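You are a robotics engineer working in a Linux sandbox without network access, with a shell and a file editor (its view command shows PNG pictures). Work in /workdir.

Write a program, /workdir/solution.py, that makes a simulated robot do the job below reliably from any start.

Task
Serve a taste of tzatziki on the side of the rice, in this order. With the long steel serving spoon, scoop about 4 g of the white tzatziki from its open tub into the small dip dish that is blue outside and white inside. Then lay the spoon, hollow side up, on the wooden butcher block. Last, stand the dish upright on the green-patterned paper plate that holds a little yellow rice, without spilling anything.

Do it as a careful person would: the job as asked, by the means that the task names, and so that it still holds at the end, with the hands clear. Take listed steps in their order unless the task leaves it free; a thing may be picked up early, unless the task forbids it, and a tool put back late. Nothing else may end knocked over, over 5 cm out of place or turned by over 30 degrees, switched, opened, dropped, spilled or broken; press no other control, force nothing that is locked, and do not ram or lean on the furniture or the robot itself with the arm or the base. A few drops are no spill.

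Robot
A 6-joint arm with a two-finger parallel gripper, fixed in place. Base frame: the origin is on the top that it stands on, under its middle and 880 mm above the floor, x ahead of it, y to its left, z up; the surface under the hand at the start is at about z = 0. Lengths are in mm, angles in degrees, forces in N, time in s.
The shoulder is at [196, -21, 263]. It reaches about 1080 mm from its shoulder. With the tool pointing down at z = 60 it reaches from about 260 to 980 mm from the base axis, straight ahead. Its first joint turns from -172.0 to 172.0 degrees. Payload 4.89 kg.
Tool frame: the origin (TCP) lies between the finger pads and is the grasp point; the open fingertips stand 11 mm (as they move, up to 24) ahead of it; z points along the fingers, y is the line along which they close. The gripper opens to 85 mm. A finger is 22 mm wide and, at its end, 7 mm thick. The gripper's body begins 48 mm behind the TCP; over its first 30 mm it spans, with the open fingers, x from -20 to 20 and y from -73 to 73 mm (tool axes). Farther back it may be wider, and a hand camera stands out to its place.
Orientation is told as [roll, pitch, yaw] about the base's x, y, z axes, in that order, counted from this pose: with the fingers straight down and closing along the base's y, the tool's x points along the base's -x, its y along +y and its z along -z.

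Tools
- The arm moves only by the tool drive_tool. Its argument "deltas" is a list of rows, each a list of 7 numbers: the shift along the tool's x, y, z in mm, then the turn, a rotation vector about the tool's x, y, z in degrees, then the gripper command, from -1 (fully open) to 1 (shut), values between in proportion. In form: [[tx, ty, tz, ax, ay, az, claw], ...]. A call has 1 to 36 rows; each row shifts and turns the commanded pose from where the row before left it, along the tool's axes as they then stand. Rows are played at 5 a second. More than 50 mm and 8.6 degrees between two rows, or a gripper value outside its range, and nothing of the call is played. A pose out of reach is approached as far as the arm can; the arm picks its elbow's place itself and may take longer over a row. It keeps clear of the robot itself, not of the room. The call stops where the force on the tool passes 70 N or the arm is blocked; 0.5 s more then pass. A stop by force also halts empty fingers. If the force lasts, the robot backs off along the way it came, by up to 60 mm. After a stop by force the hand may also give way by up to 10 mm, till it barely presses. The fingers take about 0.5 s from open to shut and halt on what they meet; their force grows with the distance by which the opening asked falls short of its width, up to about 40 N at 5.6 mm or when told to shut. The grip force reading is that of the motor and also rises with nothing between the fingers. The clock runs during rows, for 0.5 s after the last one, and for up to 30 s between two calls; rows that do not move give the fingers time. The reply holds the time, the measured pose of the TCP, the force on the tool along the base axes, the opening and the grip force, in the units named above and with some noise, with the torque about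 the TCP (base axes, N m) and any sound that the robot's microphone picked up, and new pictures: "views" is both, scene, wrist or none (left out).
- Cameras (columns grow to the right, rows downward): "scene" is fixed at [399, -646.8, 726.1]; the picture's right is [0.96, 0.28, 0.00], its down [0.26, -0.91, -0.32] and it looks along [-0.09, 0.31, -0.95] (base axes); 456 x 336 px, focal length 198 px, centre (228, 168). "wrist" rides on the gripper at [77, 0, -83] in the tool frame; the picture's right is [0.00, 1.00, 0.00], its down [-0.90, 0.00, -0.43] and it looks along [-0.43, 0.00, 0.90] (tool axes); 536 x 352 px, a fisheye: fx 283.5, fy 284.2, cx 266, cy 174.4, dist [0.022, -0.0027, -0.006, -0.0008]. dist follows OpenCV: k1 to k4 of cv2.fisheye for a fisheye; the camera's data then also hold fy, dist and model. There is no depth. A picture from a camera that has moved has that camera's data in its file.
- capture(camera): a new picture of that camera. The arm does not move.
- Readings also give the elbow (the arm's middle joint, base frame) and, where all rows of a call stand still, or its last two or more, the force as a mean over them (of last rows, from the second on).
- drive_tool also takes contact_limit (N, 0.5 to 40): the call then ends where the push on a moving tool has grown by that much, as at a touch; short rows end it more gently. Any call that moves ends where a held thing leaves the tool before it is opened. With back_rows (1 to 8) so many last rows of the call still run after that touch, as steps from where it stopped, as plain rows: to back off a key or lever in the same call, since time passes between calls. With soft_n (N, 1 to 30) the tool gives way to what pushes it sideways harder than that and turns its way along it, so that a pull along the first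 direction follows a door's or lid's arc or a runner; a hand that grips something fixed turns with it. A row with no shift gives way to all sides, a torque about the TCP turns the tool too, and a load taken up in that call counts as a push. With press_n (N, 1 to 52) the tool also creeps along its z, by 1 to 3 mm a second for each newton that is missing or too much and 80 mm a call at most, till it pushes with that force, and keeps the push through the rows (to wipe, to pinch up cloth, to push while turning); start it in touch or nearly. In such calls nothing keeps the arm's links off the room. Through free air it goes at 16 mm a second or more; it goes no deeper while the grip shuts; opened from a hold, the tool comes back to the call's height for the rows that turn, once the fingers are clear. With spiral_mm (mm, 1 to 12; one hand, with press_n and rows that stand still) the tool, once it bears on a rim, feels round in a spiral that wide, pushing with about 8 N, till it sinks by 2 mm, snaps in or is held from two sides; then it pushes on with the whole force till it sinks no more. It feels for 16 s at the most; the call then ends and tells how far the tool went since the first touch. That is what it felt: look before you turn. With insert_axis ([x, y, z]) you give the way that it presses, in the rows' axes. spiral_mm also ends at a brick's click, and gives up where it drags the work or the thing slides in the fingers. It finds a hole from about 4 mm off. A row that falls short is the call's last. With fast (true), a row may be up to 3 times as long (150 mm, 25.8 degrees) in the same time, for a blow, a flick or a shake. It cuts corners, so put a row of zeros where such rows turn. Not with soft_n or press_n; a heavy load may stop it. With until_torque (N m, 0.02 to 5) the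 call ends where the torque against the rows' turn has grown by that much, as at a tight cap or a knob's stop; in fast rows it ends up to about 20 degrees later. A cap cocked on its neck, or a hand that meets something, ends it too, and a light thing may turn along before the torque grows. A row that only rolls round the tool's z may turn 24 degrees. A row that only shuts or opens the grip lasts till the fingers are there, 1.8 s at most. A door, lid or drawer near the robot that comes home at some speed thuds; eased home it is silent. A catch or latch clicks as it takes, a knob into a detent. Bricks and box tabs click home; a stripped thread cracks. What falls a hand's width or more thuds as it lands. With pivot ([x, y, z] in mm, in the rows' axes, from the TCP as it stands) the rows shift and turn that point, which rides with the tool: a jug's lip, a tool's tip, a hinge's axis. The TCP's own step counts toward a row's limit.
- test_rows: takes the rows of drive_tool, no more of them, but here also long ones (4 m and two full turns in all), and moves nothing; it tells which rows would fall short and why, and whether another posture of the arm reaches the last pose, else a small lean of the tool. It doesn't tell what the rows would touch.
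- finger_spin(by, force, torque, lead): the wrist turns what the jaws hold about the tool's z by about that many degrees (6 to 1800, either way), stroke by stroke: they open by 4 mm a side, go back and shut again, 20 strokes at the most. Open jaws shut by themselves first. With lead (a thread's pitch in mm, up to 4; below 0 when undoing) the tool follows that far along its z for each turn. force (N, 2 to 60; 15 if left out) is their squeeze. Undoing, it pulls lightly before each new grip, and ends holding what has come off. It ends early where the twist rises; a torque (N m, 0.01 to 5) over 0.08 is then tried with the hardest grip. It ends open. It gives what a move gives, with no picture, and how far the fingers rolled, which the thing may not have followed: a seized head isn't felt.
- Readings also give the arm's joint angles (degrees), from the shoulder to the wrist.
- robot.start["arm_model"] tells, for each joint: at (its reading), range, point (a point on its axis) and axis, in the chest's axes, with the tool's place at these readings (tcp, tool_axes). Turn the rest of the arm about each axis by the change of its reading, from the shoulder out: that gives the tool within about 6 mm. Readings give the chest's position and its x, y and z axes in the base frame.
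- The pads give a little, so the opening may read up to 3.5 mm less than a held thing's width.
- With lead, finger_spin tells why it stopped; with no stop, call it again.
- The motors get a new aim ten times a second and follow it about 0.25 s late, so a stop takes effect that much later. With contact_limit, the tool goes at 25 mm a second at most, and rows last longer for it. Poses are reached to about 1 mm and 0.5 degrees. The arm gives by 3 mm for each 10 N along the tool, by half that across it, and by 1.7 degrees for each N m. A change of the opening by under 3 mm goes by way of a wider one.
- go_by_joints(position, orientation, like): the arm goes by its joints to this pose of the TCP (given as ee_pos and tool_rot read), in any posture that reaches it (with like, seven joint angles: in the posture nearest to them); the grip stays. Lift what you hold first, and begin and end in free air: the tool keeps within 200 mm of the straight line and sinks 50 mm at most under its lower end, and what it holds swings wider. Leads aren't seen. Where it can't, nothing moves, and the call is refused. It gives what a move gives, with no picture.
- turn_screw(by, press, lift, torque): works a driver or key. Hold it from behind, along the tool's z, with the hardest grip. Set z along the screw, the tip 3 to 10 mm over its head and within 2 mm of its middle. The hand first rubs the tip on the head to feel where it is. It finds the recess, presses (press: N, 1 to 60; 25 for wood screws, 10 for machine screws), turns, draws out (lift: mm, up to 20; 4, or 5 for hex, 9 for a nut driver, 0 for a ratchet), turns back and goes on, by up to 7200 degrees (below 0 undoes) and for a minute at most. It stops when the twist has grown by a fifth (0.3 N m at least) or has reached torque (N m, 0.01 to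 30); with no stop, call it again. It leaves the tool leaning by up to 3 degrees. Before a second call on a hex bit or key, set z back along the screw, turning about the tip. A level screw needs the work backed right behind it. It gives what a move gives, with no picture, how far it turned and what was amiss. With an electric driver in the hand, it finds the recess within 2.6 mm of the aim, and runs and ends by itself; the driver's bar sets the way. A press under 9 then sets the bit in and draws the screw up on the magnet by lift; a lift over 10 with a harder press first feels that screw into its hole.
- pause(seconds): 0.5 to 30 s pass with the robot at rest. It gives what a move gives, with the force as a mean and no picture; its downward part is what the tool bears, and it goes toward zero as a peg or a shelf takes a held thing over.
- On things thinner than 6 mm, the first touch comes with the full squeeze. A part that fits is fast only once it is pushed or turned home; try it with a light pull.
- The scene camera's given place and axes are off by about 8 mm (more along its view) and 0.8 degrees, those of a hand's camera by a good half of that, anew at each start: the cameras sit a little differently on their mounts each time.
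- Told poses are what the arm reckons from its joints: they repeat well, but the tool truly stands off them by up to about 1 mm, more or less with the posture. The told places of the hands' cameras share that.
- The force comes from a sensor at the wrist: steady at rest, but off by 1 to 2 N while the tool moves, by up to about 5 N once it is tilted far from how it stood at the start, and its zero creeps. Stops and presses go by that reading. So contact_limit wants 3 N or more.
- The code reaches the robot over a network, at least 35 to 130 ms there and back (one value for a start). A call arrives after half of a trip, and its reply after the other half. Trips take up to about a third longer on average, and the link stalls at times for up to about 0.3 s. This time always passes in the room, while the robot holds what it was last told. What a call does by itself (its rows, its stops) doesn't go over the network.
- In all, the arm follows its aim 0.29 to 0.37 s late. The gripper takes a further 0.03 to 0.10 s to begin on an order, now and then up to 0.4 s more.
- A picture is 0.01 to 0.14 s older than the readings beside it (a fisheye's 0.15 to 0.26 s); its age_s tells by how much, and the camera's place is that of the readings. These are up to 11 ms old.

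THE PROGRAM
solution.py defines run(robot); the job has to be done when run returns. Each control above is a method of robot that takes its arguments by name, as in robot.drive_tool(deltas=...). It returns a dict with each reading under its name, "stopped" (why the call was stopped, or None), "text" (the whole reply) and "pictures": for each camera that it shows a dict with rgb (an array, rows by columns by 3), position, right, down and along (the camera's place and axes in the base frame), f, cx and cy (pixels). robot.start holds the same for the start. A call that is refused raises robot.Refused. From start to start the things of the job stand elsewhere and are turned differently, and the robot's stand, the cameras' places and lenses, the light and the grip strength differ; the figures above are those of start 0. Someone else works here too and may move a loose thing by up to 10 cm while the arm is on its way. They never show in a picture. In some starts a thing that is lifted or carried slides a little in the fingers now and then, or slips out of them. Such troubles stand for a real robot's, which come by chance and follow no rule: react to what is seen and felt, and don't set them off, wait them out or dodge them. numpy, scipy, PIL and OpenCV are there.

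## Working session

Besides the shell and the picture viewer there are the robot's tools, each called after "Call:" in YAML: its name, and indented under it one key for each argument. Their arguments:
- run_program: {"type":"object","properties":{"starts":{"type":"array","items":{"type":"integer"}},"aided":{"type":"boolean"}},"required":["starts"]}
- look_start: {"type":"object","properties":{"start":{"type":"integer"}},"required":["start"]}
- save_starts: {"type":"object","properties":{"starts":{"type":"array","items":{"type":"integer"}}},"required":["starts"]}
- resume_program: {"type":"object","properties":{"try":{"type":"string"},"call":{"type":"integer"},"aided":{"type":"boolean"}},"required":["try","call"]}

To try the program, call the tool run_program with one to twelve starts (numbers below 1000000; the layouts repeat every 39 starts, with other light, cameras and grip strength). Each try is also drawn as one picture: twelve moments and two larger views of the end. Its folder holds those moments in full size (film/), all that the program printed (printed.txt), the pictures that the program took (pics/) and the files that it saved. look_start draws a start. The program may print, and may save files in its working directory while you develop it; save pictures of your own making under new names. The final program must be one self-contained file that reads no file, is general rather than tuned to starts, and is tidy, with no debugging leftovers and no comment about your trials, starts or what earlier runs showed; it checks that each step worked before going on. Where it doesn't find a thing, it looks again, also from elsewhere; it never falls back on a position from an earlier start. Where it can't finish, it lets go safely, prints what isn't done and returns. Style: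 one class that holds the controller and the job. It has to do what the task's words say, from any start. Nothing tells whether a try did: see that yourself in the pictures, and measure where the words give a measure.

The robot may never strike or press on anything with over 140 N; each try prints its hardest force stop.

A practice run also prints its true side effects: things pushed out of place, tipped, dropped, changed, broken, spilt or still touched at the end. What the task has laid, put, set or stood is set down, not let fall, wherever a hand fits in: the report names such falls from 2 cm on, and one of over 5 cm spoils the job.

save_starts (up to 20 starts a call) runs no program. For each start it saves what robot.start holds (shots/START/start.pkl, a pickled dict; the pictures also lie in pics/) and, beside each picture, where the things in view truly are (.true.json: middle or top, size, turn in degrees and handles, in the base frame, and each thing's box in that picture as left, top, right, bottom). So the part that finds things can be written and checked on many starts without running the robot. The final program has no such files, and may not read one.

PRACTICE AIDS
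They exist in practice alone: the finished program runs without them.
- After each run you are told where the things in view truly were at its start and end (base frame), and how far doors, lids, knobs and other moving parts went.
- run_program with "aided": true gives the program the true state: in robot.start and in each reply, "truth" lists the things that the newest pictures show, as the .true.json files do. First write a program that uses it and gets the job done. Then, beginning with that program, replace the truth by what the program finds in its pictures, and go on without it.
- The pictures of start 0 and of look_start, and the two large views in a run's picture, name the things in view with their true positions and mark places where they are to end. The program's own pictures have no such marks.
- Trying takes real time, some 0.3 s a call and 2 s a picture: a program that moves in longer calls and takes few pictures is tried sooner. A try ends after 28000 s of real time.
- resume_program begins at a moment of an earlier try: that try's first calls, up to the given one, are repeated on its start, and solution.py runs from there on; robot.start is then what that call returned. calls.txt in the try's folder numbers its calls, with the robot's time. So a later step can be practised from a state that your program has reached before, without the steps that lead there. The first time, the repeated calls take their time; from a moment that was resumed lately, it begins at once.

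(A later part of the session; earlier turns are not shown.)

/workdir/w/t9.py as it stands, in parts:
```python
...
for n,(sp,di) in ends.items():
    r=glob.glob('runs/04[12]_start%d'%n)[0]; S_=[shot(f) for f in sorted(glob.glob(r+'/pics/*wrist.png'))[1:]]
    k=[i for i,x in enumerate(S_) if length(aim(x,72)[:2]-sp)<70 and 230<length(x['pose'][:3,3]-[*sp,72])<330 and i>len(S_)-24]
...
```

Call:
run_program:
  starts: [418,431,433,437]

```text
start 418: the program ran to its end; ended at 225 s after 129 calls; force stops 0; side effects: none; picture: runs/043_start418/film.png
truly, at the start (base frame, mm): serving spoon middle [153.0, 530.0, 11.0], turned 35.0 degrees; tzatziki tub middle [363.0, 143.0, 34.0], turned 120.0 degrees; dip dish middle [415.0, -108.0, 15.0], turned 101.0 degrees; butcher block middle [724.0, 409.0, 30.0], turned -135.0 degrees; paper plate middle [789.0, 301.0, 73.0], turned -135.0 degrees; salt shaker middle [530.0, -71.0, 44.0], turned -135.0 degrees; pepper shaker middle [477.0, -3.0, 44.0], turned -105.0 degrees; paper bowl middle [702.0, 95.0, 81.0], turned -135.0 degrees; olive oil bottle middle [233.0, -375.0, 144.0], turned -125.0 degrees
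truly, at the end (base frame, mm): serving spoon middle [560.0, 422.0, 71.0], turned -90.0 degrees; tzatziki tub middle [363.0, 143.0, 34.0], turned 120.0 degrees; dip dish middle [821.0, 315.0, 78.0], turned 86.0 degrees; butcher block middle [724.0, 409.0, 30.0], turned -135.0 degrees; paper plate middle [789.0, 300.0, 72.0], turned -135.0 degrees; pita wedge middle [816.0, 460.0, 91.0]; pita wedge middle [864.0, 459.0, 89.0]; pita wedge middle [749.0, 453.0, 91.0]; paper bowl middle [702.0, 95.0, 81.0], turned -135.0 degrees; kefta kebab middle [797.0, 536.0, 106.0], turned -155.0 degrees; kefta kebab middle [776.0, 567.0, 105.0], turned -155.0 degrees; serving platter middle [798.0, 563.0, 73.0], turned -135.0 degrees; kefta kebab middle [817.0, 605.0, 93.0], turned 115.0 degrees; kefta kebab middle [856.0, 606.0, 93.0], turned 115.0 degrees; kefta kebab middle [767.0, 599.0, 105.0], turned -154.0 degrees

start 431: the program ran to its end; ended at 565 s after 301 calls; force stops 0; side effects: something was spilt; picture: runs/043_start431/film.png
truly, at the start (base frame, mm): serving spoon middle [582.0, 220.0, 11.0], turned 82.0 degrees; tzatziki tub middle [393.0, -134.0, 34.0], turned 83.0 degrees; dip dish middle [224.0, -381.0, 15.0], turned 30.0 degrees; butcher block middle [801.0, -222.0, 30.0], turned 180.0 degrees; paper plate middle [770.0, -345.0, 73.0], turned 180.0 degrees; pita wedge middle [850.0, -210.0, 91.0]; tzatziki tub lid middle [365.0, 0.0, 5.0], turned 180.0 degrees; kefta kebab middle [950.0, -149.0, 105.0], turned 160.0 degrees; kefta kebab middle [943.0, -185.0, 106.0], turned 160.0 degrees
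truly, at the end (base frame, mm): serving spoon middle [679.0, -122.0, 71.0], turned 44.0 degrees; tzatziki tub middle [393.0, -134.0, 34.0], turned 83.0 degrees; dip dish middle [807.0, -355.0, 78.0], turned 34.0 degrees; butcher block middle [801.0, -222.0, 30.0], turned 180.0 degrees; paper plate middle [770.0, -346.0, 72.0], turned -180.0 degrees; pita wedge middle [935.0, -287.0, 89.0]; pita wedge middle [902.0, -252.0, 91.0]; pita wedge middle [851.0, -210.0, 91.0]; paper bowl middle [564.0, -429.0, 81.0], turned -180.0 degrees; kefta kebab middle [943.0, -185.0, 106.0], turned 160.0 degrees; kefta kebab middle [950.0, -148.0, 105.0], turned 160.0 degrees; serving platter middle [963.0, -166.0, 73.0], turned -180.0 degrees; kefta kebab middle [1005.0, -150.0, 93.0], turned 70.0 degrees; kefta kebab middle [1034.0, -177.0, 93.0], turned 70.0 degrees; kefta kebab middle [965.0, -119.0, 105.0], turned 161.0 degrees
Trouble: the spoon is not where it was seen.
Trouble: the spoon slipped out of the fingers.

start 433: the program ran to its end; ended at 425 s after 230 calls; force stops 0; side effects: none; picture: runs/043_start433/film.png
truly, at the start (base frame, mm): serving spoon middle [934.0, 538.0, 11.0], turned -51.0 degrees; tzatziki tub middle [606.0, 749.0, 34.0], turned -52.0 degrees; dip dish middle [481.0, 834.0, 15.0], turned 45.0 degrees; butcher block middle [266.0, 510.0, 30.0], turned 45.0 degrees; paper plate middle [202.0, 619.0, 73.0], turned 45.0 degrees
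truly, at the end (base frame, mm): serving spoon middle [441.0, 538.0, 71.0], turned 105.0 degrees; tzatziki tub middle [606.0, 749.0, 34.0], turned -52.0 degrees; dip dish middle [169.0, 604.0, 78.0], turned 180.0 degrees; butcher block middle [266.0, 510.0, 30.0], turned 45.0 degrees; paper plate middle [201.0, 619.0, 72.0], turned 45.0 degrees; pita wedge middle [174.0, 460.0, 91.0]; pita wedge middle [241.0, 466.0, 91.0]; pita wedge middle [126.0, 461.0, 89.0]; paper bowl middle [288.0, 824.0, 81.0], turned 45.0 degrees; kefta kebab middle [193.0, 384.0, 106.0], turned 25.0 degrees; kefta kebab middle [214.0, 353.0, 105.0], turned 25.0 degrees; serving platter middle [192.0, 356.0, 73.0], turned 45.0 degrees; kefta kebab middle [173.0, 315.0, 93.0], turned -65.0 degrees; kefta kebab middle [223.0, 321.0, 105.0], turned 26.0 degrees; kefta kebab middle [134.0, 313.0, 93.0], turned -65.0 degrees; pepper shaker middle [513.0, 923.0, 44.0], turned 75.0 degrees
Trouble: the spoon is hemmed in.
Trouble: the spoon slipped out of the fingers.

start 437: the program ran to its end; ended at 308 s after 171 calls; force stops 0; side effects: none; picture: runs/043_start437/film.png
truly, at the start (base frame, mm): serving spoon middle [897.0, -474.0, 11.0], turned -73.0 degrees; tzatziki tub middle [1095.0, -23.0, 34.0], turned -112.0 degrees; dip dish middle [918.0, -19.0, 15.0], turned 77.0 degrees; butcher block middle [549.0, -28.0, 30.0], turned 0.0 degrees; paper plate middle [580.0, 95.0, 73.0], turned 0.0 degrees; pita wedge middle [500.0, -40.0, 91.0]; pita wedge middle [448.0, 2.0, 91.0]; pita wedge middle [415.0, 37.0, 89.0]; paper bowl middle [786.0, 179.0, 81.0], turned 0.0 degrees; kefta kebab middle [407.0, -65.0, 106.0], turned -20.0 degrees; kefta kebab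 middle [400.0, -101.0, 105.0], turned -20.0 degrees; serving platter middle [387.0, -84.0, 73.0], turned 0.0 degrees; kefta kebab middle [384.0, -131.0, 105.0], turned -19.0 degrees; kefta kebab middle [345.0, -100.0, 93.0], turned -110.0 degrees; kefta kebab middle [316.0, -73.0, 93.0], turned -110.0 degrees
truly, at the end (base frame, mm): serving spoon middle [678.0, -153.0, 71.0], turned 45.0 degrees; tzatziki tub middle [1095.0, -23.0, 34.0], turned -112.0 degrees; dip dish middle [545.0, 105.0, 78.0], turned 91.0 degrees; butcher block middle [549.0, -28.0, 30.0], turned 0.0 degrees; paper plate middle [580.0, 95.0, 72.0], turned 0.0 degrees; pita wedge middle [499.0, -40.0, 91.0]; pita wedge middle [448.0, 2.0, 91.0]; pita wedge middle [415.0, 37.0, 89.0]; kefta kebab middle [407.0, -65.0, 106.0], turned -20.0 degrees; kefta kebab middle [400.0, -102.0, 105.0], turned -20.0 degrees; serving platter middle [387.0, -84.0, 73.0], turned 0.0 degrees; paper bowl middle [786.0, 179.0, 81.0], turned 0.0 degrees; kefta kebab middle [345.0, -100.0, 93.0], turned -110.0 degrees; kefta kebab middle [384.0, -131.0, 105.0], turned -19.0 degrees; kefta kebab middle [316.0, -73.0, 93.0], turned -110.0 degrees
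```

```bash
cd /workdir; cmp solution.py runs/043_start437/solution.py && echo same; sed -e 's/^ends=.*/ends={418:((560,422),(415,-108)),431:((679,-122),(224,-381)),433:((441,538),(481,834)),437:((678,-153),(918,-19))}/' -e 's/04\[12\]_start/043_start/' w/t9.py > w/t12.py; timeout 30 python w/t12.py
```

```text
same
418 [(22.5, 0.71), (22.0, 0.66)]
431 [(30.0, 0.77), (27.5, 0.65)]
433 [(28.5, 0.81), (26.5, 0.78)]
437 [(26.5, 0.78), (26.0, 0.8)]
```

View /workdir/w/m.png

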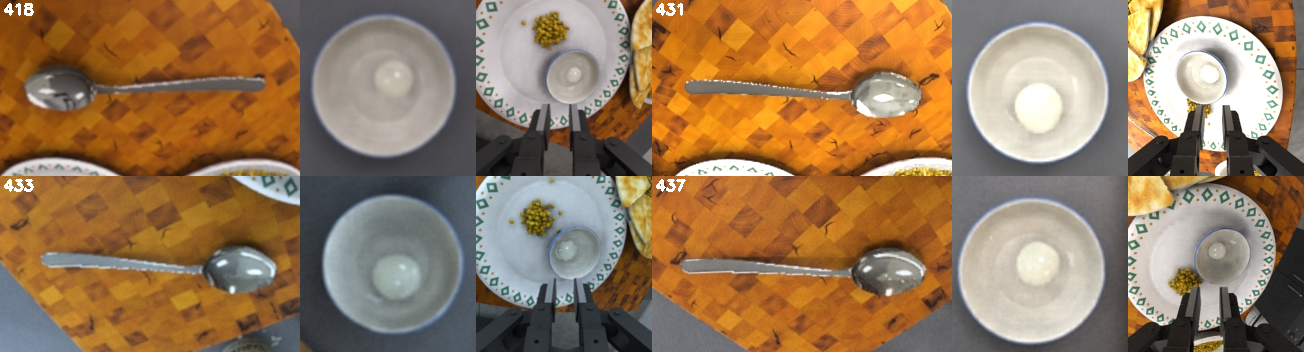

